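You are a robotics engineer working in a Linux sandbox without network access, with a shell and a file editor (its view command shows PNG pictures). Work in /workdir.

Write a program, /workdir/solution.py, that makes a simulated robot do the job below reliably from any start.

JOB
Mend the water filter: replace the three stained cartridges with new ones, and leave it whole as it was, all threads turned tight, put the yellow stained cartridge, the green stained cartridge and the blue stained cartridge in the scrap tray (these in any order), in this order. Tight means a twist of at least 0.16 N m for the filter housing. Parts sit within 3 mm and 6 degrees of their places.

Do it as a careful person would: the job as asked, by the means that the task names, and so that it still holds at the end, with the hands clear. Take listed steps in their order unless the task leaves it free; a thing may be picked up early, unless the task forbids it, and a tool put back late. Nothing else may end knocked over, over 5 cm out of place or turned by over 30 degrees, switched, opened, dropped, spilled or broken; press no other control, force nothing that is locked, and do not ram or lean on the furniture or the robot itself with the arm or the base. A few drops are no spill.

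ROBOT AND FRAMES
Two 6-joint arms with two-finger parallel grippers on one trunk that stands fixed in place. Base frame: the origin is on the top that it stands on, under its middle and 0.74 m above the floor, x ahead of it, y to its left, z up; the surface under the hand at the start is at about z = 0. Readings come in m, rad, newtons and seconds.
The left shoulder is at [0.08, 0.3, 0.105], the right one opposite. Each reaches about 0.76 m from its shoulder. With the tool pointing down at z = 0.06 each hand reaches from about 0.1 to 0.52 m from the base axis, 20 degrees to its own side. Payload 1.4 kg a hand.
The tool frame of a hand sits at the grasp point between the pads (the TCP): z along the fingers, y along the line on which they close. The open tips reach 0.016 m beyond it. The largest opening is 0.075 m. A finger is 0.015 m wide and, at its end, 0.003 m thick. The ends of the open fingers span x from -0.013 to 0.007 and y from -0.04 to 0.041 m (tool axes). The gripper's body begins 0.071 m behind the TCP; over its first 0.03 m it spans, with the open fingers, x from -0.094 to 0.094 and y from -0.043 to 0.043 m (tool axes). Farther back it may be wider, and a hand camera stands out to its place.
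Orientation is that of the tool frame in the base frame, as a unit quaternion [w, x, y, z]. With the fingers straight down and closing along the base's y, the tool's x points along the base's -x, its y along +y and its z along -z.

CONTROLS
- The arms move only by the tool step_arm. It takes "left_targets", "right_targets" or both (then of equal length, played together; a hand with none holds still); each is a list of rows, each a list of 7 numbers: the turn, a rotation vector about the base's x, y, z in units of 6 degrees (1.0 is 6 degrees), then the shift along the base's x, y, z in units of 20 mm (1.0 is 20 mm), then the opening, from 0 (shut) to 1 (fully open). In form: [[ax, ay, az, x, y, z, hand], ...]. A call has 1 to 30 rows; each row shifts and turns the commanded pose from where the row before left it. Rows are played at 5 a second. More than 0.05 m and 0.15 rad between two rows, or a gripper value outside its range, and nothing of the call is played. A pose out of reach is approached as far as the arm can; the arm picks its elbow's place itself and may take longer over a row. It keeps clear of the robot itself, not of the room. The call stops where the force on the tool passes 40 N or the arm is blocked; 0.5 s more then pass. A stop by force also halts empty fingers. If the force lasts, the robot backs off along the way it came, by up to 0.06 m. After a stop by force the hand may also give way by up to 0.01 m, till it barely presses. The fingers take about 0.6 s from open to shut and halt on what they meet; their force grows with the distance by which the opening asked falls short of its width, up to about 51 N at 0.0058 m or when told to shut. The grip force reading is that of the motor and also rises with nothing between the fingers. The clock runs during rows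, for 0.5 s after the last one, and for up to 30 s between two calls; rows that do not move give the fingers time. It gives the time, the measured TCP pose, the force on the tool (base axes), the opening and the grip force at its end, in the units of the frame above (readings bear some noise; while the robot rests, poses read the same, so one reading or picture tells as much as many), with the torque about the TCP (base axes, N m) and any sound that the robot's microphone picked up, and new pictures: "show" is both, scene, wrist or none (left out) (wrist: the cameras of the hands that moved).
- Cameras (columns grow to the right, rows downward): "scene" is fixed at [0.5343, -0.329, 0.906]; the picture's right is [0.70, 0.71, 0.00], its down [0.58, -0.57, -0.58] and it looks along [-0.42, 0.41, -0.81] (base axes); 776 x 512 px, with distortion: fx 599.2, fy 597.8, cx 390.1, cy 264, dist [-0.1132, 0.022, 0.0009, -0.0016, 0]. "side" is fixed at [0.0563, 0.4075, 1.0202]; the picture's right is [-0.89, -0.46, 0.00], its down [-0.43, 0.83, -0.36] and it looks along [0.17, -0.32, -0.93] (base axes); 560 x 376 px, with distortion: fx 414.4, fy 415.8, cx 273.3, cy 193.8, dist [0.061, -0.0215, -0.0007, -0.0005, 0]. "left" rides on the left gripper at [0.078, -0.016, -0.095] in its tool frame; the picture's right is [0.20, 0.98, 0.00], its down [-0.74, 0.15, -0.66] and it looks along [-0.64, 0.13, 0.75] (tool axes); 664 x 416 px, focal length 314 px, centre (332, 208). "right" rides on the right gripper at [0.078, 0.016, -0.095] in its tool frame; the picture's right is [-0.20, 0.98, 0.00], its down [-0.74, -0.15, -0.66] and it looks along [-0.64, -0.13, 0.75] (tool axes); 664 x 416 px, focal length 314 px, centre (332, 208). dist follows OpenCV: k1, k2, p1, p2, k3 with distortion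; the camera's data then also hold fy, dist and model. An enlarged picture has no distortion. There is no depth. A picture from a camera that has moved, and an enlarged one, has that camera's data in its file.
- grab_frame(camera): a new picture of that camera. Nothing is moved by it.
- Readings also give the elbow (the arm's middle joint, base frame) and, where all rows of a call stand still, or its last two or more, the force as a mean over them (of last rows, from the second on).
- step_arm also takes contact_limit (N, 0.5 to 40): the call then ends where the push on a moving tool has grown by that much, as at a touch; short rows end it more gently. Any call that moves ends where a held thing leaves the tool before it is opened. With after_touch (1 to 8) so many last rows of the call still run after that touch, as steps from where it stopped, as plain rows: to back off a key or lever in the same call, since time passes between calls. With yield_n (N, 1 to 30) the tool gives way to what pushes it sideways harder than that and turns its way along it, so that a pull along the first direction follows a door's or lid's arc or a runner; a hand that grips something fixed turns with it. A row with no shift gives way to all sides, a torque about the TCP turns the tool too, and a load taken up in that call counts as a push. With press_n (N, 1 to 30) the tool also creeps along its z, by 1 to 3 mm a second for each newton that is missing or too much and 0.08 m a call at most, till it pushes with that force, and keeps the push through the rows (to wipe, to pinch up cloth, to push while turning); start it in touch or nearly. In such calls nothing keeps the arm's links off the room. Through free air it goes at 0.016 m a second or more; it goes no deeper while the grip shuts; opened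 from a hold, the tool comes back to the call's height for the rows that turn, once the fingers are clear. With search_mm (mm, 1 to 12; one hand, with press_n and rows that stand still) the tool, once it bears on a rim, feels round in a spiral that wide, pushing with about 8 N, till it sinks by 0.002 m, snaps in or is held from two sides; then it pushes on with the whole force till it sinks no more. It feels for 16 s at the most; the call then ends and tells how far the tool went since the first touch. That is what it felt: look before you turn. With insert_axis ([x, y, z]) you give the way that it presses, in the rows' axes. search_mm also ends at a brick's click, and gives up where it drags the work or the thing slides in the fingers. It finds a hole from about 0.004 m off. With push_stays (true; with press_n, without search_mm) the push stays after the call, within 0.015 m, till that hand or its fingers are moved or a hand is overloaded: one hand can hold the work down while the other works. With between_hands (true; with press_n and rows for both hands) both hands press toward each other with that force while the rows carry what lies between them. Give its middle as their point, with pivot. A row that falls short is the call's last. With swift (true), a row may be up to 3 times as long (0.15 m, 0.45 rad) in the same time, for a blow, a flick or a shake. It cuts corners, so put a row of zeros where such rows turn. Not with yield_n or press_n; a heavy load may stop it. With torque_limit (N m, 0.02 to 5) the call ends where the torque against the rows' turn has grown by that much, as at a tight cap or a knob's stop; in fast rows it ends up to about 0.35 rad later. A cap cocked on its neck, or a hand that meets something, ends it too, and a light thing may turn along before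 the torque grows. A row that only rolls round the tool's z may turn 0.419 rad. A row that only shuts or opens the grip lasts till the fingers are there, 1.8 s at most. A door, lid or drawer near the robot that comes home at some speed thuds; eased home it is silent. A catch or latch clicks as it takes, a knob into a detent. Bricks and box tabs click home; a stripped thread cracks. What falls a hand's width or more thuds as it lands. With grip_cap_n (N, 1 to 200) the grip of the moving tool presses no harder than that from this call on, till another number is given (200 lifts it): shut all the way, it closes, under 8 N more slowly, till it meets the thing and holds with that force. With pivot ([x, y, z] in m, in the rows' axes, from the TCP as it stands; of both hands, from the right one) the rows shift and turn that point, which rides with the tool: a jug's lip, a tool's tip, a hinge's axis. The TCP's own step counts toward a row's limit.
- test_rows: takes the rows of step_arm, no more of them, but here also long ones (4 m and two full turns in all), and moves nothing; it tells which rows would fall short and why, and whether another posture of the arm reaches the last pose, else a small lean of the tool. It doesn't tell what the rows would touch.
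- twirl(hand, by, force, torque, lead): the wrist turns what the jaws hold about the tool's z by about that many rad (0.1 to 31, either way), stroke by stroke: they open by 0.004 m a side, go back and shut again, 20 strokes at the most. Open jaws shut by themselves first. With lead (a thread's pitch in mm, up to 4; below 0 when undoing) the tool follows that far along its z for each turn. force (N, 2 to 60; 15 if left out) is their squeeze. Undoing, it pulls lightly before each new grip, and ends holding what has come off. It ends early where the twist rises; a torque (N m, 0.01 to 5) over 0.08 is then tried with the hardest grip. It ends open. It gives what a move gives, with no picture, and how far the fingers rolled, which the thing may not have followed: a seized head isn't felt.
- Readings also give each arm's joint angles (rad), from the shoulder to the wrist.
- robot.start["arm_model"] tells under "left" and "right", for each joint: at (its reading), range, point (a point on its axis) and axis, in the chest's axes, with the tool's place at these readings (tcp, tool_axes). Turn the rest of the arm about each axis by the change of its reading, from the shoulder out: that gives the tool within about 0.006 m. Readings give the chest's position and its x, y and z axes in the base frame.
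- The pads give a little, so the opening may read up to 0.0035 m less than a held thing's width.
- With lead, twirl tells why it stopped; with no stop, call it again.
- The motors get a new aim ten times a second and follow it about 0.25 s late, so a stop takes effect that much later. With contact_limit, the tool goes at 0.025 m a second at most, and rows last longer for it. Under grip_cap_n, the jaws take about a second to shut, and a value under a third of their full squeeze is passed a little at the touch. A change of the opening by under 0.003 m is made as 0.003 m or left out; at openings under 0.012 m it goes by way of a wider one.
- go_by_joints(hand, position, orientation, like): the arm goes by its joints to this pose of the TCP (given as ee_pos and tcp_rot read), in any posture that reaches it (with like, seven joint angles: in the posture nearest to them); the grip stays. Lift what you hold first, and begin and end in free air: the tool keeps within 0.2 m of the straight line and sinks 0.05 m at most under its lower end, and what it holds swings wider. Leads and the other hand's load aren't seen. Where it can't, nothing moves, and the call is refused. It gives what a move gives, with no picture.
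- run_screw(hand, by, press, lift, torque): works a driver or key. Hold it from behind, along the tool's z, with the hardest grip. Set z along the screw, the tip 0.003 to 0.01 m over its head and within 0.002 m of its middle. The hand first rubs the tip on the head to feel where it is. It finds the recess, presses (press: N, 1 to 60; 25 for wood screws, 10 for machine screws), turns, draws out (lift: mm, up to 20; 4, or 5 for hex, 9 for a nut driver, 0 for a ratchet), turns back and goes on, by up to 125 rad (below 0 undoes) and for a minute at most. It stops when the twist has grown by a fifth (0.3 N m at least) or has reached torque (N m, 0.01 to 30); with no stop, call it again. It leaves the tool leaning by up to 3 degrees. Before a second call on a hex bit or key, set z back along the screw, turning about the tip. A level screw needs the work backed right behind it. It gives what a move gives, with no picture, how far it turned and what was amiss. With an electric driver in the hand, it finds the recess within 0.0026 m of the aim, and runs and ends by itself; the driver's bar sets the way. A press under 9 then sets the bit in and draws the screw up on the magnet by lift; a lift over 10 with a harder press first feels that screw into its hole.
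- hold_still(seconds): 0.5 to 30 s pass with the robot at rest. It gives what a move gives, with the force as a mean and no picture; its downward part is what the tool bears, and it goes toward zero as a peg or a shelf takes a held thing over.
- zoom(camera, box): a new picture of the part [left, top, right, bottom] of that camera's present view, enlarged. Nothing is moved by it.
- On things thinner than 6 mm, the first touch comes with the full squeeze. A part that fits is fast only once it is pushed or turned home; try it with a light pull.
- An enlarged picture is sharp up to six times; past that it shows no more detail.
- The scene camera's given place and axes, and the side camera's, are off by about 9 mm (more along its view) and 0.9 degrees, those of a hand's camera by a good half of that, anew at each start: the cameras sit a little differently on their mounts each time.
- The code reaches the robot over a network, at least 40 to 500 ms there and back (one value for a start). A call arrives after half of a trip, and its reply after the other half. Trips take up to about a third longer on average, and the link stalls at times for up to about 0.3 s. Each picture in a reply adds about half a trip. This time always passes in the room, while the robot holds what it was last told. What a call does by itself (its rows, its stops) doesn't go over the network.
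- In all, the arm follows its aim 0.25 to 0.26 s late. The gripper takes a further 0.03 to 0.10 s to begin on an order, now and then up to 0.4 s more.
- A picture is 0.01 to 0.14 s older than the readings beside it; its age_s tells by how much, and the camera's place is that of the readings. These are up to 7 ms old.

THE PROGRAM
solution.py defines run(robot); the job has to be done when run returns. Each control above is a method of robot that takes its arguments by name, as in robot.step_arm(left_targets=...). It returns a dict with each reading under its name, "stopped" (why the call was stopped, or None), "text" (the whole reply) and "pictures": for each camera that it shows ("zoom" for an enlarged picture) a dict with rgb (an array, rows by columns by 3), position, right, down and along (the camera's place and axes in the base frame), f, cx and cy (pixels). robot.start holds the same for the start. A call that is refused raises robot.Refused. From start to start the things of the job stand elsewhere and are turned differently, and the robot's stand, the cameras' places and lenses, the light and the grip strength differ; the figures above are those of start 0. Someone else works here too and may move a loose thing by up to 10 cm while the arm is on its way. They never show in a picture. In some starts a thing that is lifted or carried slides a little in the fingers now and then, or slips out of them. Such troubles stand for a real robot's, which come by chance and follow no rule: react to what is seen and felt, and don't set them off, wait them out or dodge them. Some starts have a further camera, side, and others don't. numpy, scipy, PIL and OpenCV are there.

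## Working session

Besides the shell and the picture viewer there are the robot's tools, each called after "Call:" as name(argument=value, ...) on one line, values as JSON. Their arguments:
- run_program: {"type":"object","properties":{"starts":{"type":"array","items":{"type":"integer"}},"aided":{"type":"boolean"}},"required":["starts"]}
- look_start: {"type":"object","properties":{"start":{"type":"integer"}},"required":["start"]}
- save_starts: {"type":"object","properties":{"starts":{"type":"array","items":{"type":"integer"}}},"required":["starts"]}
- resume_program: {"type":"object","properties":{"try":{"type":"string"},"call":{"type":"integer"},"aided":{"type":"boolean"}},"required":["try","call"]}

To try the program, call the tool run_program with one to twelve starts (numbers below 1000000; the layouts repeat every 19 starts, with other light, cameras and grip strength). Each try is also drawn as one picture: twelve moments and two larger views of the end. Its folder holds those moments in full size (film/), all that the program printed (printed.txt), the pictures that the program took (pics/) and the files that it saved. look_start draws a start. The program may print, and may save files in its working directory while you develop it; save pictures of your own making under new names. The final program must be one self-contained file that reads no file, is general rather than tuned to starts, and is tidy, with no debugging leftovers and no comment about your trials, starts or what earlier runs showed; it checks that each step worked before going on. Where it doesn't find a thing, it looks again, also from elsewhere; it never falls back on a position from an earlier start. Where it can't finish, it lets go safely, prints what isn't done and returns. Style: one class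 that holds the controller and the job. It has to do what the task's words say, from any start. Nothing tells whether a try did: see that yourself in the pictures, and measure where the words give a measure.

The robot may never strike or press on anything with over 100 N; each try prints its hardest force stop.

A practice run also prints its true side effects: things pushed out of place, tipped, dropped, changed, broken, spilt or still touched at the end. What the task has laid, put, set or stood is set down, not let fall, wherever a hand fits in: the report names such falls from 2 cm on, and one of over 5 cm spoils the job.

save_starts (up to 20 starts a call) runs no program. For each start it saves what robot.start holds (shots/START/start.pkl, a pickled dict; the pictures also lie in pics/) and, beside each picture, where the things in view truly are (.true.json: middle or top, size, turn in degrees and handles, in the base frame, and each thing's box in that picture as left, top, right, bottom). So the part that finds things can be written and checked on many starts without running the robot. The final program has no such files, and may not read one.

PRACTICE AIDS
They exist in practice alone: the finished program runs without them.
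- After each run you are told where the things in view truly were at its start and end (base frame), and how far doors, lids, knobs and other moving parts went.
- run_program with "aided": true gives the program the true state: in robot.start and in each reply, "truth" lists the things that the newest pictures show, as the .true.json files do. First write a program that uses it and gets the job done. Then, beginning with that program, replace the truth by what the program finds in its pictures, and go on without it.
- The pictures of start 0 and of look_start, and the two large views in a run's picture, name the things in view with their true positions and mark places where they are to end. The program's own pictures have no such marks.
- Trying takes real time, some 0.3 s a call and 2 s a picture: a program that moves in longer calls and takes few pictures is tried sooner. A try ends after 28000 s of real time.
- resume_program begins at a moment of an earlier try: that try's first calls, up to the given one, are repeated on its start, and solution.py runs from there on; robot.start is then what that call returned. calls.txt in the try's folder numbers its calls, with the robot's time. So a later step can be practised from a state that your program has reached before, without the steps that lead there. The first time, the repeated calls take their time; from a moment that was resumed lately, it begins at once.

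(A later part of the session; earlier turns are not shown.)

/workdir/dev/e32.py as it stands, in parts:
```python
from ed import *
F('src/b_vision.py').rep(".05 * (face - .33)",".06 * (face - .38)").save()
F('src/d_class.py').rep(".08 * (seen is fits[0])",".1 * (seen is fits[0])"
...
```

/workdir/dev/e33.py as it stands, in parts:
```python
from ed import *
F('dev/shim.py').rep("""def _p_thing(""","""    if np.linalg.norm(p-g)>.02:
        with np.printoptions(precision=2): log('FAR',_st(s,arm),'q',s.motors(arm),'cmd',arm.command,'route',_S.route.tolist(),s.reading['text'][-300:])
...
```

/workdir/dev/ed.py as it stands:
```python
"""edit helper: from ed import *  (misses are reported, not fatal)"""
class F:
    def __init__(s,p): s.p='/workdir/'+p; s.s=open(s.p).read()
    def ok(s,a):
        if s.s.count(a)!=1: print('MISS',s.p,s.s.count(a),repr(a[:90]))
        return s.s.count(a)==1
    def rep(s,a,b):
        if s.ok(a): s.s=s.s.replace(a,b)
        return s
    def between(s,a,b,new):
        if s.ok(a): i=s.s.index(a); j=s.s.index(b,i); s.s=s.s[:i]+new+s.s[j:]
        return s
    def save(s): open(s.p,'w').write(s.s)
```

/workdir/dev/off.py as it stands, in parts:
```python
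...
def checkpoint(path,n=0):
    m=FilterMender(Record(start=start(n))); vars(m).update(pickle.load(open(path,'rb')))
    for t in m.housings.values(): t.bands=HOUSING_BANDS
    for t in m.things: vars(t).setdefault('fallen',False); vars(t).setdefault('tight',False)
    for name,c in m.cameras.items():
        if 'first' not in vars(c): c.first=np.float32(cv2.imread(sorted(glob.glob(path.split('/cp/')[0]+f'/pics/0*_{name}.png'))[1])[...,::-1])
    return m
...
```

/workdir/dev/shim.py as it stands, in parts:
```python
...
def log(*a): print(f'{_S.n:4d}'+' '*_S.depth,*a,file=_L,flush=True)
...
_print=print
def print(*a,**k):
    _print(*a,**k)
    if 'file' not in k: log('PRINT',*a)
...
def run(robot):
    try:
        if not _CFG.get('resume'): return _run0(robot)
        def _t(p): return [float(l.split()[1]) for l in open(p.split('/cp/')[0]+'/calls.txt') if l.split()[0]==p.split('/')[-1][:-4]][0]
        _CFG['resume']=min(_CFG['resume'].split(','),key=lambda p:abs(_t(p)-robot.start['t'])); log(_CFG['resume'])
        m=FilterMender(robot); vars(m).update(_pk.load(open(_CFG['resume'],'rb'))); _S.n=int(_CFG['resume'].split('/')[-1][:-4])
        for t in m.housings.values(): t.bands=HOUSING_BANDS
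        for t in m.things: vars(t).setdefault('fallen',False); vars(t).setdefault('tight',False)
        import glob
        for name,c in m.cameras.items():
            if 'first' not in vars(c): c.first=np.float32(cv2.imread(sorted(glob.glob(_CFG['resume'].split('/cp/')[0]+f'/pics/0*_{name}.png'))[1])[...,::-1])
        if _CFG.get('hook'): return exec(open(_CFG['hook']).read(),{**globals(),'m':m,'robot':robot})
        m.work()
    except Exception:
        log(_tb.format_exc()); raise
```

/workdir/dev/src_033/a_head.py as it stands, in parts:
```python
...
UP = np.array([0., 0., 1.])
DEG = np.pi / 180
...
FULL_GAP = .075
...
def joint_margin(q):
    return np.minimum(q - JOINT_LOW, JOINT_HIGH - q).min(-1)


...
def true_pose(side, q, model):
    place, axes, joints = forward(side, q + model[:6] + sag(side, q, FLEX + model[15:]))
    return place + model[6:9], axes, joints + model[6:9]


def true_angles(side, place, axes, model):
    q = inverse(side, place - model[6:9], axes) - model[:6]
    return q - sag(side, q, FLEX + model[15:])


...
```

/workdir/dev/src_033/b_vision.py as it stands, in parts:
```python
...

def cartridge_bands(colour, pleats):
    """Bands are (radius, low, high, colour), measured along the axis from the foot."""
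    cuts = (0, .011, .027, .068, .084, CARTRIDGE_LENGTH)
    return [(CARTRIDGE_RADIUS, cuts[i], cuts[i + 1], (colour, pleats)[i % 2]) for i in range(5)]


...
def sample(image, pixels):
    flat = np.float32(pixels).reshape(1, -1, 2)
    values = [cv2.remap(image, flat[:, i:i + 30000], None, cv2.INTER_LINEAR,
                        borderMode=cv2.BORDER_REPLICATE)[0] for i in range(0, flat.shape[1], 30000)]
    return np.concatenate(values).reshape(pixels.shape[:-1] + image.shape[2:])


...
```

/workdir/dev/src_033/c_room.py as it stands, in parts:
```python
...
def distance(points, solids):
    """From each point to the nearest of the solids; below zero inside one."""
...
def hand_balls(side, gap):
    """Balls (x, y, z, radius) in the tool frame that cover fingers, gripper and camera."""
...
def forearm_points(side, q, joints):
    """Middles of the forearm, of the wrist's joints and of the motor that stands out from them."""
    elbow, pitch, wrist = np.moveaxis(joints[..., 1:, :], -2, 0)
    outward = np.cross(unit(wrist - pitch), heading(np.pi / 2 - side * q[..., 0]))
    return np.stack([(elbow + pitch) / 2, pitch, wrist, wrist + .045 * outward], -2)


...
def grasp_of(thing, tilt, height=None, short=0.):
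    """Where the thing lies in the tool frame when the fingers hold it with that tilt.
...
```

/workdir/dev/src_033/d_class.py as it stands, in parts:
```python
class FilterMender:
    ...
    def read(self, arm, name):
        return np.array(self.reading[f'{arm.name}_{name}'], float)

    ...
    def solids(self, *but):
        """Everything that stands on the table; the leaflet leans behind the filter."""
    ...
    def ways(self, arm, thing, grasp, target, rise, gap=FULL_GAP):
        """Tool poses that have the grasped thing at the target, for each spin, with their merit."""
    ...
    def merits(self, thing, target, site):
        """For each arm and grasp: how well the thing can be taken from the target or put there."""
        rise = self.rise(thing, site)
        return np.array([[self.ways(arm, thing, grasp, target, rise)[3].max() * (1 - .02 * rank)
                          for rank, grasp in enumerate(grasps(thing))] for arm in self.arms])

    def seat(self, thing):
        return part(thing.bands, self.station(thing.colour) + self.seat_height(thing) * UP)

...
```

```bash
cd /workdir/dev && cat > e36.py <<'EOF'
from ed import *
F('src/b_vision.py').rep("""    flat = np.float32(pixels).reshape(1, -1, 2)
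    values = [cv2.remap(image, flat[:, i:i + 30000], None, cv2.INTER_LINEAR,
                        borderMode=cv2.BORDER_REPLICATE)[0] for i in range(0, flat.shape[1], 30000)]
""","""    flat, values = np.float32(pixels).reshape(1, -1, 2), [image[0, :0]]
    values += [cv2.remap(image, flat[:, i:i + 30000], None, cv2.INTER_LINEAR,
                         borderMode=cv2.BORDER_REPLICATE)[0] for i in range(0, flat.shape[1], 30000)]
""").save()
F('dev/shim.py').rep("log(_tb.format_exc()); raise","log(_tb.format_exc()); _print('CRASH',_tb.format_exc()[-200:])").save()
EOF
python e36.py; cd ..; for s in 29 35 32 37; do echo == $s; grep -A1 -- "---- t" runs/033_start$s/log.txt | grep ">" | awk '{$1=$1; print}' | cut -c1-60 | sed 's/the housing of the/H/;s/cartridge//;s/station//g;s/the //g;s/ > /:/' | head -48 | tr '\n' '|'; grep PRINT runs/033_start$s/log.txt | head -5| cut -c1-120; done
```

```text
== 29
4:find_filter|10:calibrate left|23:calibrate right|37:find_tray|40:find_things|48:unscrew H blue |115:park H blue  |137:park blue stained  tray|157:transfer new blue  |176:transfer new blue  |194:transfer new blue  |212:transfer new blue  |227:transfer new blue  |238:transfer new blue  |256:transfer new blue  |274:transfer new blue  |292:transfer new blue  |310:transfer new blue  |328:transfer new blue  |346:transfer new blue  |364:transfer new blue  |382:transfer new blue  |400:transfer new blue  |418:transfer new blue  |436:transfer new blue  |454:transfer new blue  |472:transfer new blue  |490:transfer new blue  |508:transfer new blue  |526:transfer new blue  |544:transfer new blue  |562:transfer new blue  |580:transfer new blue  |598:transfer new blue  |610:find_things|617:transfer new blue  |635:transfer new blue  |653:transfer new blue  |671:transfer new blue  |689:transfer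 new blue  |707:transfer new blue  |725:transfer new blue  |743:transfer new blue  |762:transfer new blue  |780:transfer new blue  |798:transfer new blue  |816:transfer new blue  |834:transfer new blue  | 226 PRINT Setback: the new blue cartridge does not come down.
 608 PRINT Setback: the right arm was stopped in row 7 (right hand): the held thing left the tool; the commanded pose is
1612 PRINT Not done: the new blue cartridge is not in the filter; the new green cartridge is not in the filter; the new 
== 35
4:find_filter|10:calibrate left|23:calibrate right|38:find_tray|41:find_things|49:unscrew H blue |116:park H blue  |137:park blue stained  tray|157:transfer new blue  |175:transfer new blue  |193:transfer new blue  |211:transfer new blue  |229:transfer new blue  |247:transfer new blue  |265:transfer new blue  |283:transfer new blue  |301:transfer new blue  |319:transfer new blue  |337:transfer new blue  |355:transfer new blue  |373:transfer new blue  |391:transfer new blue  |409:transfer new blue  |427:transfer new blue  |442:transfer new blue  |447:transfer new blue  |458:transfer new blue  |477:transfer new blue  |496:transfer new blue  |514:transfer new blue  |532:transfer new blue  |550:transfer new blue  |569:transfer new blue  |587:transfer new blue  |606:transfer new blue  |624:transfer new blue  |642:transfer new blue  |660:transfer new blue  |678:transfer new blue  |696:transfer new blue  |714:transfer new blue  |732:transfer new blue  |750:transfer new blue  |768:transfer new blue  |786:transfer new blue  |804:transfer new blue  |822:transfer new blue  |840:transfer new blue  | 441 PRINT Setback: the new blue cartridge does not come down.
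 446 PRINT Setback: the right hand has no room for the new blue cartridge.
 959 PRINT Setback: the right arm was stopped in row 7 (right hand): the held thing left the tool; the commanded pose is
 972 PRINT Setback: the right arm finds no clear way.
 979 PRINT Setback: the new blue cartridge has been moved.
== 32
4:find_filter|16:calibrate left|30:calibrate right|46:find_tray|50:find_things|78:unscrew H blue |146:park H blue  |168:park blue stained  tray|186:transfer new blue  |209:transfer H blue  |229:tighten H blue |281:unscrew H green |316:park H green  |335:park green stained  tray|353:transfer new green  |377:transfer H green  |404:tighten H green |670:unscrew H yellow |705:park H yellow  |728:park yellow stained  tray|749:transfer new yellow  |752:transfer new yellow  |794:transfer H yellow  |816:tighten H yellow |1024:transfer blue stained  tray|1034:find_tray|1037:transfer blue stained  tray|1040:find_tray|1043:transfer blue stained  tray|1051:transfer blue stained  tray| 751 PRINT Setback: the left hand has no room for the new yellow cartridge.
1033 PRINT Setback: the scrap tray has been moved.
1039 PRINT Setback: the scrap tray has been moved.
1050 PRINT Setback: the blue stained cartridge does not come down.
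== 37
4:find_filter|10:calibrate left|23:calibrate right|37:find_tray|41:find_things|48:unscrew H blue |104:park H blue  |123:park blue stained  tray|144:transfer new blue  |164:transfer new blue  |189:transfer H blue  |209:tighten H blue |325:unscrew H green |354:park H green  |366:unscrew H green |389:park H green  |402:find_things|404:park H green  |421:unscrew H green |437:park H green  |456:park green stained  tray|474:transfer new green  |516:transfer H green  |539:tighten H green |574:unscrew H yellow |609:park H yellow  |628:park yellow stained  tray|646:transfer new yellow  |679:transfer H yellow  |718:tighten H yellow |799:transfer blue stained  tray|810:find_tray|813:transfer blue stained  tray|816:find_tray|819:transfer blue stained  tray|822:find_tray|825:transfer blue stained  tray|828:find_tray|831:transfer blue stained  tray| 364 PRINT Setback: the housing of the green station is still on its thread.
 400 PRINT Setback: the left arm was stopped in row 6 (left hand): the held thing left the tool; the commanded pose is n
 419 PRINT Setback: the housing of the green station is still on its thread.
 809 PRINT Setback: the scrap tray has been moved.
 815 PRINT Setback: the scrap tray has been moved.
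```

```bash
cd /workdir && awk '$1>=157 && $1<=194' runs/033_start29/log.txt | grep -v "fit n\|^ *[0-9]* *= load" | cut -c1-175 | head -48
```

```text
 157      findings [(0.72, [103.0, -98.0, 48.0])]
 157      = the blue stained cartridge table seated False foot [102.9 -98.3   0.8] tilt 0.1 hd -72 TRUE [  97. -104.   48.] tilt 0 yaw 15.0 d=[5.9 5.6 0.3]
 157     = the blue stained cartridge table seated False foot [102.9 -98.3   0.8] tilt 0.1 hd -72 TRUE [  97. -104.   48.] tilt 0 yaw 15.0 d=[5.9 5.6 0.3]
 157 ---- t=332 real=477 cpu=21
 157 > transfer the new blue cartridge station
 157  = plan (0.14,right,part[30.9  0.  66.2],part[ 349.1 -148.6   34. ])
 157  > park the new blue cartridge station
 159   = plan (0.18,right,part[30.9  0.  66.2],part[ 200. -150.    0.])
 159   > pick right the new blue cartridge part[30.9  0.  66.2]
 159    > seek right the new blue cartridge .
 160     travel r [ 198.7 -158.1  142. ] az 55 tilt 27 e=[-0.2  0.5 -2.1] clr 20
 161      findings [(0.89, [218.0, -113.0, 48.0])]
 161      = the new blue cartridge table seated False foot [ 218.3 -113.     0.7] tilt 0.0 hd -142 TRUE [ 214. -118.   48.] tilt 0 yaw 94.0 d=[4.3 5.  0.2]
 161     = the new blue cartridge table seated False foot [ 218.3 -113.     0.7] tilt 0.0 hd -142 TRUE [ 214. -118.   48.] tilt 0 yaw 94.0 d=[4.3 5.  0.2]
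 162    travel r [ 218.2 -113.   128.7] az 53 tilt 25 e=[0.8 2.2 0.6] clr 27
 163    = check [-1.9 -1.8  0. ]  TRUE [ 214. -118.   48.] tilt 0 yaw 94.0 d=[2.4 3.2 0.2]
 165    line r [ 216.4 -114.8   73.7] e=[-0.6 -1.2 -0.3] er=[-0.3 -0.   0. ] F=[-0.2  0.3  0.6] M=[-11.   5. -10.] gap=74.9 gf=0
 166    = grip F=[-1.7  1.4  5.2] M=[-16.   6.  -4.] gap=36.2 gf=30
 167    line r [ 218.2 -113.   133.7] e=[ 0.  -1.8  0.3] er=[-0.1  0.1  0.1] F=[-2.8 -2.3 -3.9] M=[  4. -10.  -5.] gap=36.2 gf=29
 167   > set_down right part[ 200. -150.    0.] table
 168    travel r [ 198.9 -150.7  132.7] az 30 tilt 25 e=[-0.6 -1.1 -1.3] clr 40
 170    line r [ 197.7 -151.2   84.6] e=[-0.7 -0.5  0.5] er=[ 0.1 -0.2 -0. ] F=[0.2 0.1 1. ] M=[-3. 10. -4.] gap=36.2 gf=30
 171    line r [ 197.7 -151.2   70.6] e=[1.1 2.  3.7] er=[ 0.5 -0.6  0. ] F=[-1.7 -0.7  5.8] M=[-11.   4.  -8.] gap=36.2 gf=30
 172    line r [ 197.7 -151.2   66.6] e=[2.1 3.1 7.5] er=[ 0.7 -0.8  0. ] F=[-2.3 -1.  10.4] M=[-28.  11.  -3.] gap=36.2 gf=30
 172    > release right rec part[ 200. -150.    0.] table
 174     line r [ 197.7 -151.2  132.6] e=[ 0.8 -0.5  1.2] er=[ 0.3 -0.3 -0.1] F=[-2.6 -1.9 -3.1] M=[ 1. -8. -9.] gap=74.9 gf=0
 174     > seek right the new blue cartridge .
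 175      travel r [ 151.6 -154.7  144.8] az 28 tilt 11 e=[-0.5  0.3  0.7] clr 38
 176       findings [(0.85, [202.0, -148.0, 48.0])]
 176       = the new blue cartridge table seated False foot [ 202.3 -148.     0.9] tilt 0.1 hd -119 TRUE [ 199. -153.   48.] tilt 0 yaw 71.0 d=[3.3 4.9 0.4]
 176      = the new blue cartridge table seated False foot [ 202.3 -148.     0.9] tilt 0.1 hd -119 TRUE [ 199. -153.   48.] tilt 0 yaw 71.0 d=[3.3 4.9 0.4]
 176 ---- t=363 real=534 cpu=24
 176 > transfer the new blue cartridge station
 176  = plan (0.14,right,part[30.9  0.  66.2],part[ 349.1 -148.6   34. ])
 176  > park the new blue cartridge station
 178   = plan (0.18,right,part[30.9  0.  66.2],part[ 225. -125.    0.])
 178   > pick right the new blue cartridge part[30.9  0.  66.2]
 178    > seek right the new blue cartridge .
 179     travel r [ 172.6 -175.4  169.1] az 41 tilt 19 e=[0.6 0.1 0.4] clr 43
 180      findings [(0.83, [201.0, -151.0, 48.0])]
 180      = the new blue cartridge table seated False foot [ 200.8 -150.8    0.2] tilt 0.1 hd -108 TRUE [ 199. -153.   48.] tilt 0 yaw 71.0 d=[ 1.8  2.2 -0.3]
 180     = the new blue cartridge table seated False foot [ 200.8 -150.8    0.2] tilt 0.1 hd -108 TRUE [ 199. -153.   48.] tilt 0 yaw 71.0 d=[ 1.8  2.2 -0.3]
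 181    travel r [ 200.8 -150.9  128.2] az 27 tilt 25 e=[-0.3  0.4 -0.5] clr 27
 182    = check [0.9 2.1 0. ]  TRUE [ 199. -153.   48.] tilt 0 yaw 71.0 d=[ 2.7  4.3 -0.3]
 183    line r [ 201.7 -148.7   73.2] e=[0.5 1.  0.3] er=[ 0.2 -0.4  0. ] F=[-0.8  0.9  2.7] M=[-9.  2. -5.] gap=74.9 gf=0
 184    = grip F=[-2.   0.1  5.1] M=[-15.   0.  -9.] gap=36.2 gf=30
 185    line r [ 200.8 -150.9  133.2] e=[-0.9 -1.5 -1.4] er=[-0.2  0.5 -0.1] F=[-2.8 -2.3 -4.1] M=[ 3. -7. -3.] gap=36.2 gf=31
 185   > set_down right part[ 225. -125.    0.] table
```

```bash
cd /workdir && cat > /tmp/t.py <<'EOF'
exec(open('/workdir/dev/off.py').read())
m=checkpoint('runs/033_start29/cp/176.pkl'); t=m.new['blue']; arm=m.arms[1]
print(m.merits(t,m.seat(t),'station'))
for tilt in (25,35,45,52):
    g=grasp_of(t,tilt*DEG); place,axes,hov,merit=m.ways(arm,t,g,m.seat(t),.06); i=merit.argmax()
    for h in (0,.03,.06):
        q=true_angles(arm.side,place[i]+h*UP,axes[i],arm.model); p,R,J=true_pose(arm.side,q,arm.model)
        B=hand_balls(arm.side,FULL_GAP); S=m.solids(t)
        d=np.array([distance(p+B[:,:3]@R.T,[s])-B[:,3] for s in S]); k=np.unravel_index(d.argmin(),d.shape)
        f=np.array([distance(forearm_points(arm.side,q,J),[s])-.045 for s in S]); kf=np.unravel_index(f.argmin(),f.shape)
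        print(tilt,h,round(merit[i],2),'az',round(np.arctan2(R[1,2],R[0,2])/DEG),'margin',joint_margin(q).round(2),(d.min()*1e3).round(1),B[k[1]]*1e3,S[k[0]][12:]*1e3,'fore',(f.min()*1e3).round(),kf[1])
EOF
python /tmp/t.py; grep "plan (" runs/022_start16/log.txt | head -4
```

```text
[[0.   0.   0.   0.11 0.   0.   0.   0.   0.   0.  ]
 [0.13 0.   0.02 0.   0.02 0.   0.04 0.   0.   0.  ]]
25 0 0.13 az -45 margin 0.38 6.0 [ -8.   45.5 -60.   22. ] [ 0.  0. 59. 29.] fore 86.0 3
25 0.03 0.13 az -45 margin 0.26 18.9 [-30.  -45.5 -45.   16. ] [ 0. 34. 18.  6.] fore 109.0 3
25 0.06 0.13 az -45 margin 0.14 24.9 [ -3.  -40.5   9.    8. ] [ 0. 34. 18.  6.] fore 118.0 3
35 0 0.0 az 180 margin -0.78 -4.0 [ -8.   45.5 -60.   22. ] [ 0.  0. 85.  9.] fore 16.0 3
35 0.03 0.0 az 180 margin -0.78 3.5 [ -8.   44.5 -35.   16. ] [ 0.  0. 85.  9.] fore 24.0 3
35 0.06 0.0 az 180 margin -0.78 15.1 [ -4.   41.5 -12.   11. ] [ 0. 34. 18.  6.] fore 33.0 3
45 0 0.0 az 180 margin -0.84 -0.7 [ -8.   45.5 -60.   22. ] [ 0.  0. 85.  9.] fore -12.0 3
45 0.03 0.0 az 180 margin -0.84 2.4 [ -8.   44.5 -35.   16. ] [ 0.  0. 85.  9.] fore -3.0 3
45 0.06 0.0 az 180 margin -0.9 10.2 [  76.   16. -100.   25.] [310.  40. 150.   0.] fore 5.0 3
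52 0 0.0 az 180 margin -0.88 1.7 [-30.   45.5 -45.   16. ] [ 0.  0. 85.  9.] fore -31.0 1
52 0.03 0.0 az 180 margin -0.89 2.3 [ -8.   44.5 -35.   16. ] [ 0.  0. 85.  9.] fore -20.0 3
52 0.06 0.0 az 180 margin -2.4 122.3 [-3.  40.5  9.   8. ] [ 0.  0. 80. 50.] fore 140.0 0
 114  = plan (0.54,right,0.52,part[ 175. -100.    0.])
 132  = plan (0.35,right,0.14,part[200.  25.   0.])
 151  = plan (0.33,right,0.14,part[ 340.5 -163.7   34. ])
 171  = plan (0.57,left,0.91,part[ 339.5 -164.2   40.3])
```

```bash
cd /workdir && awk '$1>=404 && $1<=475' runs/033_start32/log.txt | grep "stroke\|!!\|> \|grip" | cut -c1-150 | sed 's/step_arm stopped in//;s/the torque grew.*/TQ/' | head -42; echo; for s in 19 20 25 26 28 31 32 33 36 37; do echo -n "$s: "; grep -A1 -- "---- t" runs/033_start$s/log.txt | grep ">" | awk '{if(p~/tighten/) printf "%d ", $1-n; n=$1; p=$0}'; echo; done
```

```text
 404 > tighten the housing of the green station
 404  > seek left the housing of the green station .
 411  = grip F=[-2.2  5.4  0.4] M=[-27.  -4.  -8.] gap=57.0 gf=24
 412    !!  row 6 (left hand): TQ
 418  = stroke False F=[ 3.7 -5.1  4.8] M=[-3. -6.  8.] gap=57.0 gf=24
 421  = grip F=[-1.9  6.   0.4] M=[-46. -13.  -5.] gap=56.9 gf=25
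 422    !!  row 3 (left hand): TQ
 428  = stroke False F=[ 2.2 -5.3  5.2] M=[19.  1. 12.] gap=56.8 gf=25
 431  = grip F=[-2.4  3.8  0.5] M=[-36. -12. -10.] gap=57.2 gf=25
 432    !!  row 4 (left hand): TQ
 438  = stroke False F=[ 3.9 -4.8  5.6] M=[11.  0.  7.] gap=57.1 gf=24
 441  = grip F=[-3.7  7.2  0.2] M=[-49. -18. -10.] gap=57.1 gf=28
 442    !!  row 4 (left hand): TQ
 448  = stroke False F=[ 3.  -4.1  6.2] M=[10. 11. 11.] gap=57.1 gf=28
 451  = grip F=[-3.1  5.8  0.6] M=[-57. -12.  -7.] gap=56.9 gf=25
 452    !!  row 4 (left hand): TQ
 458  = stroke False F=[ 3.7 -5.7  6.6] M=[25.  9.  9.] gap=56.9 gf=25
 461  = grip F=[-1.3  3.2 -0.2] M=[-14.   5.  -8.] gap=56.8 gf=24
 462    !!  row 3 (left hand): TQ
 468  = stroke False F=[ 3.2 -4.6  5.9] M=[14. 15. 10.] gap=56.8 gf=23
 471  = grip F=[-1.9  3.  -0.3] M=[-4.  6. -6.] gap=57.1 gf=24
 472    !!  row 4 (left hand): TQ

19: 54 56 131 
20: 55 56 51 
25: 49 42 76 
26: 52 76 88 
28: 44 46 48 
31: 51 46 44 
32: 52 266 208 
33: 63 66 54 
36: 66 92 41 
37: 116 35 81 
```

```bash
cd /workdir && awk '$1>=346 && $1<=446' runs/033_start37/log.txt | grep -v "fit n\|= filter\|travel\|seek\|plan\|check" | cut -c1-200 | sed 's/the housing of the green station/H/;s/er=\[[^]]*\]//;s/  */ /g' | grep -v "gf=0$" | head -60
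```

```text
 346 line l [298.1 43.7 143.9] e=[-8.7 -3. 2.5] F=[-4.1 5.1 0.2] M=[-58. -17. -9.] gap=56.9 gf=33
 349 = grip F=[-3.5 1.3 0. ] M=[ 3. -15. 2.] gap=57.1 gf=38
 350 !! step_arm stopped in row 3 (left hand): the torque grew by the amount asked; the commanded pose is now the measured one ['stopped in row 3 (left hand): the torque grew by the amount asked; th
 351 line l [298.1 43.7 145.9] e=[-2.4 4.9 0.3] F=[ 1.5 -1.4 -0.1] M=[20. 61. -2.] gap=57.1 gf=38
 354 ---- t=743 real=1143 cpu=30
 354 > park H station
 356 > pick left H part[52.5 0. 90.9]
 358 = H station seated True foot [297.6 42.7 37.4] tilt 0.2 hd 86 off [ 0.3 -0.1 3.4] TRUE [295. 42. 97.] tilt 0 yaw 2.0 d=[ 2.6 0.9 -0.6]
 363 = grip F=[ 1.5 -3.2 -0.3] M=[ 5. 5. 10.] gap=56.9 gf=38
 364 line l [297.5 42.5 153.3] e=[ -1.1 -0.3 -10.7] F=[ 1.1 0.6 -16.8] M=[ -4. -16. -12.] gap=56.9 gf=38
 364 PRINT Setback: H is still on its thread.
 364 > free_hands
 366 ---- t=761 real=1172 cpu=31
 366 > unscrew H
 368 = H station seated True foot [298. 41.3 37.7] tilt 0.3 hd 124 off [0.4 0.1 3.7] TRUE [295. 42. 97.] tilt 0 yaw 2.0 d=[ 2.9 -0.4 -0.3]
 373 = grip F=[-4.6 1. -0.1] M=[ 8. -21. 10.] gap=57.1 gf=38
 374 line l [297.3 43.5 145.7] e=[-2.8 -0.9 0. ] F=[-2. 2.7 -1.4] M=[ 48. 27. -11.] gap=57.1 gf=38
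 377 = grip F=[-6.5 3.6 -0.3] M=[-26. -58. 10.] gap=56.9 gf=34
 378 line l [297.3 43.5 146.7] e=[-2.8 -1.1 -0.8] F=[-2.3 4.7 0.2] M=[ 14. 26. -13.] gap=56.9 gf=33
 381 = grip F=[-6.2 2.2 -0.2] M=[ 5. -27. 8.] gap=56.9 gf=33
 382 line l [297.3 43.5 147.7] e=[-0.8 -0.1 -1.7] F=[-2.4 4.6 0.3] M=[-7. 1. -6.] gap=56.9 gf=33
 385 = grip F=[-4.3 1.9 0.6] M=[ 2. -12. 5.] gap=57.1 gf=33
 386 line l [297.3 43.5 148.3] e=[-2.5 -1.2 -1.4] F=[-3.1 5.7 -4.1] M=[-9. -3. -8.] gap=57.1 gf=33
 389 ---- t=825 real=1278 cpu=32
 389 > park H station
 391 > pick left H part[52.5 0. 90.9]
 393 = H station seated True foot [298.6 42.6 39.9] tilt 0.1 hd 128 off [ 0.2 -0.1 5.9] TRUE [295. 42. 99.] tilt 0 yaw 121.0 d=[ 3.5 0.7 -0.1]
 397 = grip F=[ 3.1 -3.1 2.2] M=[10. 6. 7.] gap=56.6 gf=33
 398 line l [297.5 43.5 156.3] e=[-2.2 1.5 -3.8] F=[-3.5 3.1 -4.8] M=[ -6. -10. 8.] gap=56.6 gf=33
 399 !! step_arm stopped in row 6 (left hand): the held thing left the tool; the commanded pose is now the measured one ['stopped in row 6 (left hand): the held thing left the tool; the commanded p
 400 PRINT Setback: the left arm was stopped in row 6 (left hand): the held thing left the tool; the commanded pose is now the measured one.
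 400 > free_hands
 402 ---- t=842 real=1305 cpu=34
 402 > find_things
 404 = H station seated True foot [298.4 41.3 40.2] tilt 0.2 hd 112 off [0.1 0.1 6.2] TRUE [295. 42. 99.] tilt 0 yaw 113.0 d=[ 3.3 -0.5 0.2]
 404 ---- t=846 real=1311 cpu=34
 404 > park H station
 406 > pick right H part[52.5 0. 90.9]
 411 = H station seated True foot [297.2 44.1 40.3] tilt 0.2 hd 146 off [-0.2 -0.4 6.3] TRUE [295. 42. 99.] tilt 0 yaw 113.0 d=[2.1 2.2 0.3]
 418 = grip F=[1.7 3.5 2.6] M=[-12. 3. -5.] gap=56.9 gf=38
 419 line r [294.6 41. 155.1] e=[ 1.3 0.4 -8.1] F=[-1. 0.9 -4.3] M=[17. 0. 2.] gap=56.9 gf=38
 419 PRINT Setback: H is still on its thread.
 419 > free_hands
 420 !! step_arm None ["right hand out of reach, approached as far as the arm can: row 1 (row 1: the arm can't take that pose from this posture; short by 0.0 m and 0.052 rad)"]
 421 ---- t=881 real=1358 cpu=36
 421 > unscrew H
 424 = H station seated True foot [298.4 43.5 39.7] tilt 0.1 hd 136 off [0.1 0.3 5.7] TRUE [295. 42. 99.] tilt 0 yaw 114.0 d=[ 3.3 1.6 -0.3]
 429 = grip F=[-3.8 3.9 0.3] M=[ 1. -9. 6.] gap=56.9 gf=33
 430 line l [296.7 43.7 147.7] e=[-2.2 -1.1 -2.3] F=[-4. 5. -0.7] M=[-12. 2. -7.] gap=56.9 gf=33
 433 = grip F=[-3.5 1.1 -0.1] M=[ 2. -11. 5.] gap=56.9 gf=34
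 434 line l [296.7 43.7 148.3] e=[-2. -0.4 -2.4] F=[-3. 3.7 -4. ] M=[-14. -3. -8.] gap=56.9 gf=34
 437 ---- t=926 real=1397 cpu=37
 437 > park H station
 439 > pick left H part[52.5 0. 90.9]
 441 = H station seated True foot [297. 42.9 40.1] tilt 0.2 hd 80 off [-0. 0.4 6.1] TRUE [295. 42. 99.] tilt 0 yaw -5.0 d=[2. 1.1 0.1]
 445 = grip F=[ 2.6 -3.8 2.4] M=[10. 2. 11.] gap=57.1 gf=33
 446 line l [297.6 43.1 157.4] e=[-1.6 2.9 -3.9] F=[-4. 1.7 -4. ] M=[-7. -6. -9.] gap=57.1 gf=33
```

```bash
cd /workdir && awk '$1>=1024 && $1<=1062' runs/033_start32/log.txt | grep -v "fit n\|= filter\|seek\|check\|findings" | cut -c1-190 | sed 's/the blue stained cartridge/S/;s/er=\[[^]]*\]//;s/  */ /g' | head -60; ls runs/033_start32/pics/*left.png | tail -8;  ls runs/033_start37/pics/*left.png | tail -9
```

```text
1024 = the housing of the yellow station station seated True foot [328.8 71.4 33.7] tilt 0.3 hd 135 off [ 0.2 -0.3 -0.3] TRUE [344. 88. 93.] tilt 0 yaw 165.0 d=[-15.5 -16.3 -0.3]
1024 ---- t=1926 real=2345 cpu=59
1024 > transfer S tray
1024 = plan (0.97,left,part[30.9 0. 66.2],part[256. 334. 4.])
1024 > pick left S part[30.9 0. 66.2]
1025 travel l [ 93.3 110.8 144.1] az -88 tilt 16 e=[ 0.2 -1. 2.9] clr 39
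1026 = S table seated False foot [103.3 69.5 0.9] tilt 0.1 hd 95 TRUE [120. 81. 48.] tilt 0 yaw -103.0 d=[-16.7 -11.4 0.4]
1026 = S table seated False foot [103.3 69.5 0.9] tilt 0.1 hd 95 TRUE [120. 81. 48.] tilt 0 yaw -103.0 d=[-16.7 -11.4 0.4]
1027 travel l [103.3 69.7 128.8] az -85 tilt 25 e=[-1.4 1.5 1. ] clr 27
1029 line l [103. 69.4 73.9] e=[-0.3 -0.8 -1.8] F=[-0.5 0.3 2.3] M=[10. -1. 7.] gap=75.0 gf=0
1030 = grip F=[-1.8 2. 2.9] M=[11. -7. 12.] gap=36.2 gf=30
1031 line l [103.3 69.6 133.9] e=[-0.8 3. -2.1] F=[-1.2 2.6 -3.2] M=[-6. -5. 1.] gap=36.2 gf=30
1032 travel l [212.4 391.6 143.5] az -12 tilt 26 e=[-0.5 0.1 0.9] clr 33
1033 = load True grip [-1.2 0.1 -3.7] tilt 23.9 -0.0 TRUE [224. 406. 125.] tilt 2 yaw -31.0 d=[-11.9 -14.1 -2.4]
1033 PRINT Setback: the scrap tray has been moved.
1033 > free_hands
1034 ---- t=1948 real=2362 cpu=60
1034 > find_tray
1035 travel l [156. 479.7 223.4] az 62 tilt 22 e=[-1.5 0.1 -2.5] clr 75
1037 ---- t=1952 real=2368 cpu=61
1037 > transfer S tray
1037 = plan (0.85,left,part[28.5 0.2 63.1],part[256. 334. 4.])
1037 > pick left S part[28.5 0.2 63.1]
1038 travel l [242.1 328.6 146.1] az -40 tilt 21 e=[-1. -1.6 -0.8] clr 38
1039 = load True grip [-1.2 0.2 -3.5] tilt 24.0 -0.0 TRUE [254. 343. 124.] tilt 2 yaw -58.0 d=[-13.8 -15.1 -0.5]
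1039 PRINT Setback: the scrap tray has been moved.
1039 > free_hands
1040 ---- t=1961 real=2375 cpu=62
1040 > find_tray
1041 travel l [156. 479.7 223.4] az 62 tilt 22 e=[ 0.9 0.6 -0.5] clr 75
1043 ---- t=1966 real=2382 cpu=63
1043 > transfer S tray
1043 = plan (0.85,left,part[28.5 0.2 63.2],part[256. 334. 4.])
1043 > pick left S part[28.5 0.2 63.2]
1044 travel l [253.4 449.5 169.9] az -36 tilt 24 e=[ 0.1 -0.3 -0.6] clr 84
1045 = load True grip [-1. 0.1 -3.8] tilt 23.9 -0.1 TRUE [262. 465. 148.] tilt 0 yaw -54.0 d=[ -9. -15.3 -0.3]
1045 = tray [295. 282. 0.] 0 [[0.295, 0.265, 0.02]]
1045 > set_down left part[235. 322. 4.] tray
1046 travel l [235.3 321.5 133.1] az -45 tilt 24 e=[-1. -0.5 0.8] clr 33
1047 = load True grip [-1.2 0.2 -3.5] tilt 24.0 -0.0 TRUE [247. 337. 113.] tilt 0 yaw -63.0 d=[-12.8 -15.6 -0.9]
1047 = tray [280. 261. 0.] 0 [[0.295, 0.265, 0.02]]
1048 line l [235.3 322. 85.3] e=[16.1 7.8 19.7] F=[-4.3 1.2 16. ] M=[ -3. 35. -14.] gap=36.2 gf=30
1049 line l [235.3 322. 71.3] e=[36.9 12.4 30.2] F=[-7.7 1. 22.7] M=[-7. 23. -4.] gap=36.1 gf=29
1050 line l [235.3 322. 67.3] e=[39.2 12.9 33.6] F=[-6.3 0.2 25.9] M=[-9. 20. -6.] gap=36.1 gf=29
1050 PRINT Setback: S does not come down.
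1050 > free_hands
1051 ---- t=1989 real=2401 cpu=64
1051 > transfer S tray
1051 = plan (0.86,left,part[28.5 0.2 63.2],part[220. 301. 4.])
1051 > pick left S part[28.5 0.2 63.2]
1052 travel l [198.6 301.4 166.1] az -35 tilt 27 e=[-0.6 -0.3 0.4] clr 44
1053 = load True grip [-3.4 0.2 -4.6] tilt 37.5 0.4 TRUE [208. 316. 149.] tilt 11 yaw -57.0 d=[-13. -12.7 -2. ]
1053 = tray [274. 255. 0.] 0 [[0.297, 0.265, 0.02]]
1053 > set_down left part[214. 295. 4.] tray
1054 travel l [214.2 295. 131.3] az 45 tilt 37 e=[-5.4 -0.4 -6.3] clr 33
1055 = load True grip [-3.7 0.3 -4.1] tilt 38.0 0.4 TRUE [222. 307. 106.] tilt 3 yaw 23.0 d=[-13.9 -12.3 -1. ]
1055 = tray [277. 252. 0.] 0 [[0.297, 0.265, 0.02]]
1056 line l [213.9 294.6 83.5] e=[-2.5 6.8 -2.6] F=[0.7 0.6 1.5] M=[ 7. 8. -2.] gap=35.5 gf=31
1057 line l [213.9 294.6 69.5] e=[-2.1 1.2 3.1] F=[-0.1 0.6 7.3] M=[ 5. 19. -5.] gap=35.5 gf=30
1058 line l [213.9 294.6 65.5] e=[-1.2 0.8 7.3] F=[-1.7 -0.8 10.6] M=[-3. 24. -2.] gap=35.5 gf=31
runs/033_start32/pics/853_left.png
runs/033_start32/pics/856_left.png
runs/033_start32/pics/861_left.png
runs/033_start32/pics/866_left.png
runs/033_start32/pics/868_left.png
runs/033_start32/pics/873_left.png
runs/033_start32/pics/875_left.png
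runs/033_start32/pics/877_left.png
runs/033_start37/pics/858_left.png
runs/033_start37/pics/860_left.png
runs/033_start37/pics/866_left.png
runs/033_start37/pics/872_left.png
runs/033_start37/pics/878_left.png
runs/033_start37/pics/884_left.png
runs/033_start37/pics/890_left.png
runs/033_start37/pics/892_left.png
runs/033_start37/pics/899_left.png
```

```bash
cd /workdir && wc -l src/*.py dev/shim.py dev/off.py && ls dev runs | head -120
```

```text
   203 src/a_head.py
   488 src/b_vision.py
    84 src/c_room.py
  1082 src/d_class.py
   110 dev/shim.py
    63 dev/off.py
  2030 total
dev:
__pycache__
a1.py
a10.py
a11.py
a2.py
a3.py
a4.py
a5.py
a6.py
a7.py
a8.py
a9.py
b_vision_old.py
build.py
core.py
e1.py
e2.py
e3.py
e30.py
e31.py
e32.py
e33.py
e34.py
e35.py
e36.py
e4.py
ed.py
fits.pkl
fits2.pkl
h1.py
h5.py
kin.py
kin0.py
lib.py
m0.png
m1.png
m2.png
m3.png
m4.png
mo.py
mont.py
off.py
ov.py
pix.pkl
shim.py
src_022
src_033
t_col.py
t_crop.py
t_det.py
t_end.py
t_hand.py
t_lay.py
t_lay2.py
t_lost.py
t_pix.py
t_stand.py
t_tint.py
tri.py
v.png
vis.py

runs:
002_start9
003_start6
004_start12
004_start3
005_start12
006_start12
007_start12
008_start12
009_start12
010_start12
011_start12
012_start12
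013_start12
014_start12
015_start12
016_start12
017_start0
018_start0
019_start0
020_start0
021_start10
021_start14
021_start18
021_start7
022_start1
022_start11
022_start13
022_start15
022_start16
022_start2
022_start3
022_start4
022_start5
022_start6
022_start8
022_start9
023_start6
024_start6
025_start15
026_start15
027_start14
028_start15
029_start15
030_start13
031_start9
032_start6
033_start19
033_start20
033_start25
033_start26
033_start28
033_start29
033_start31
033_start32
033_start33
033_start35
```

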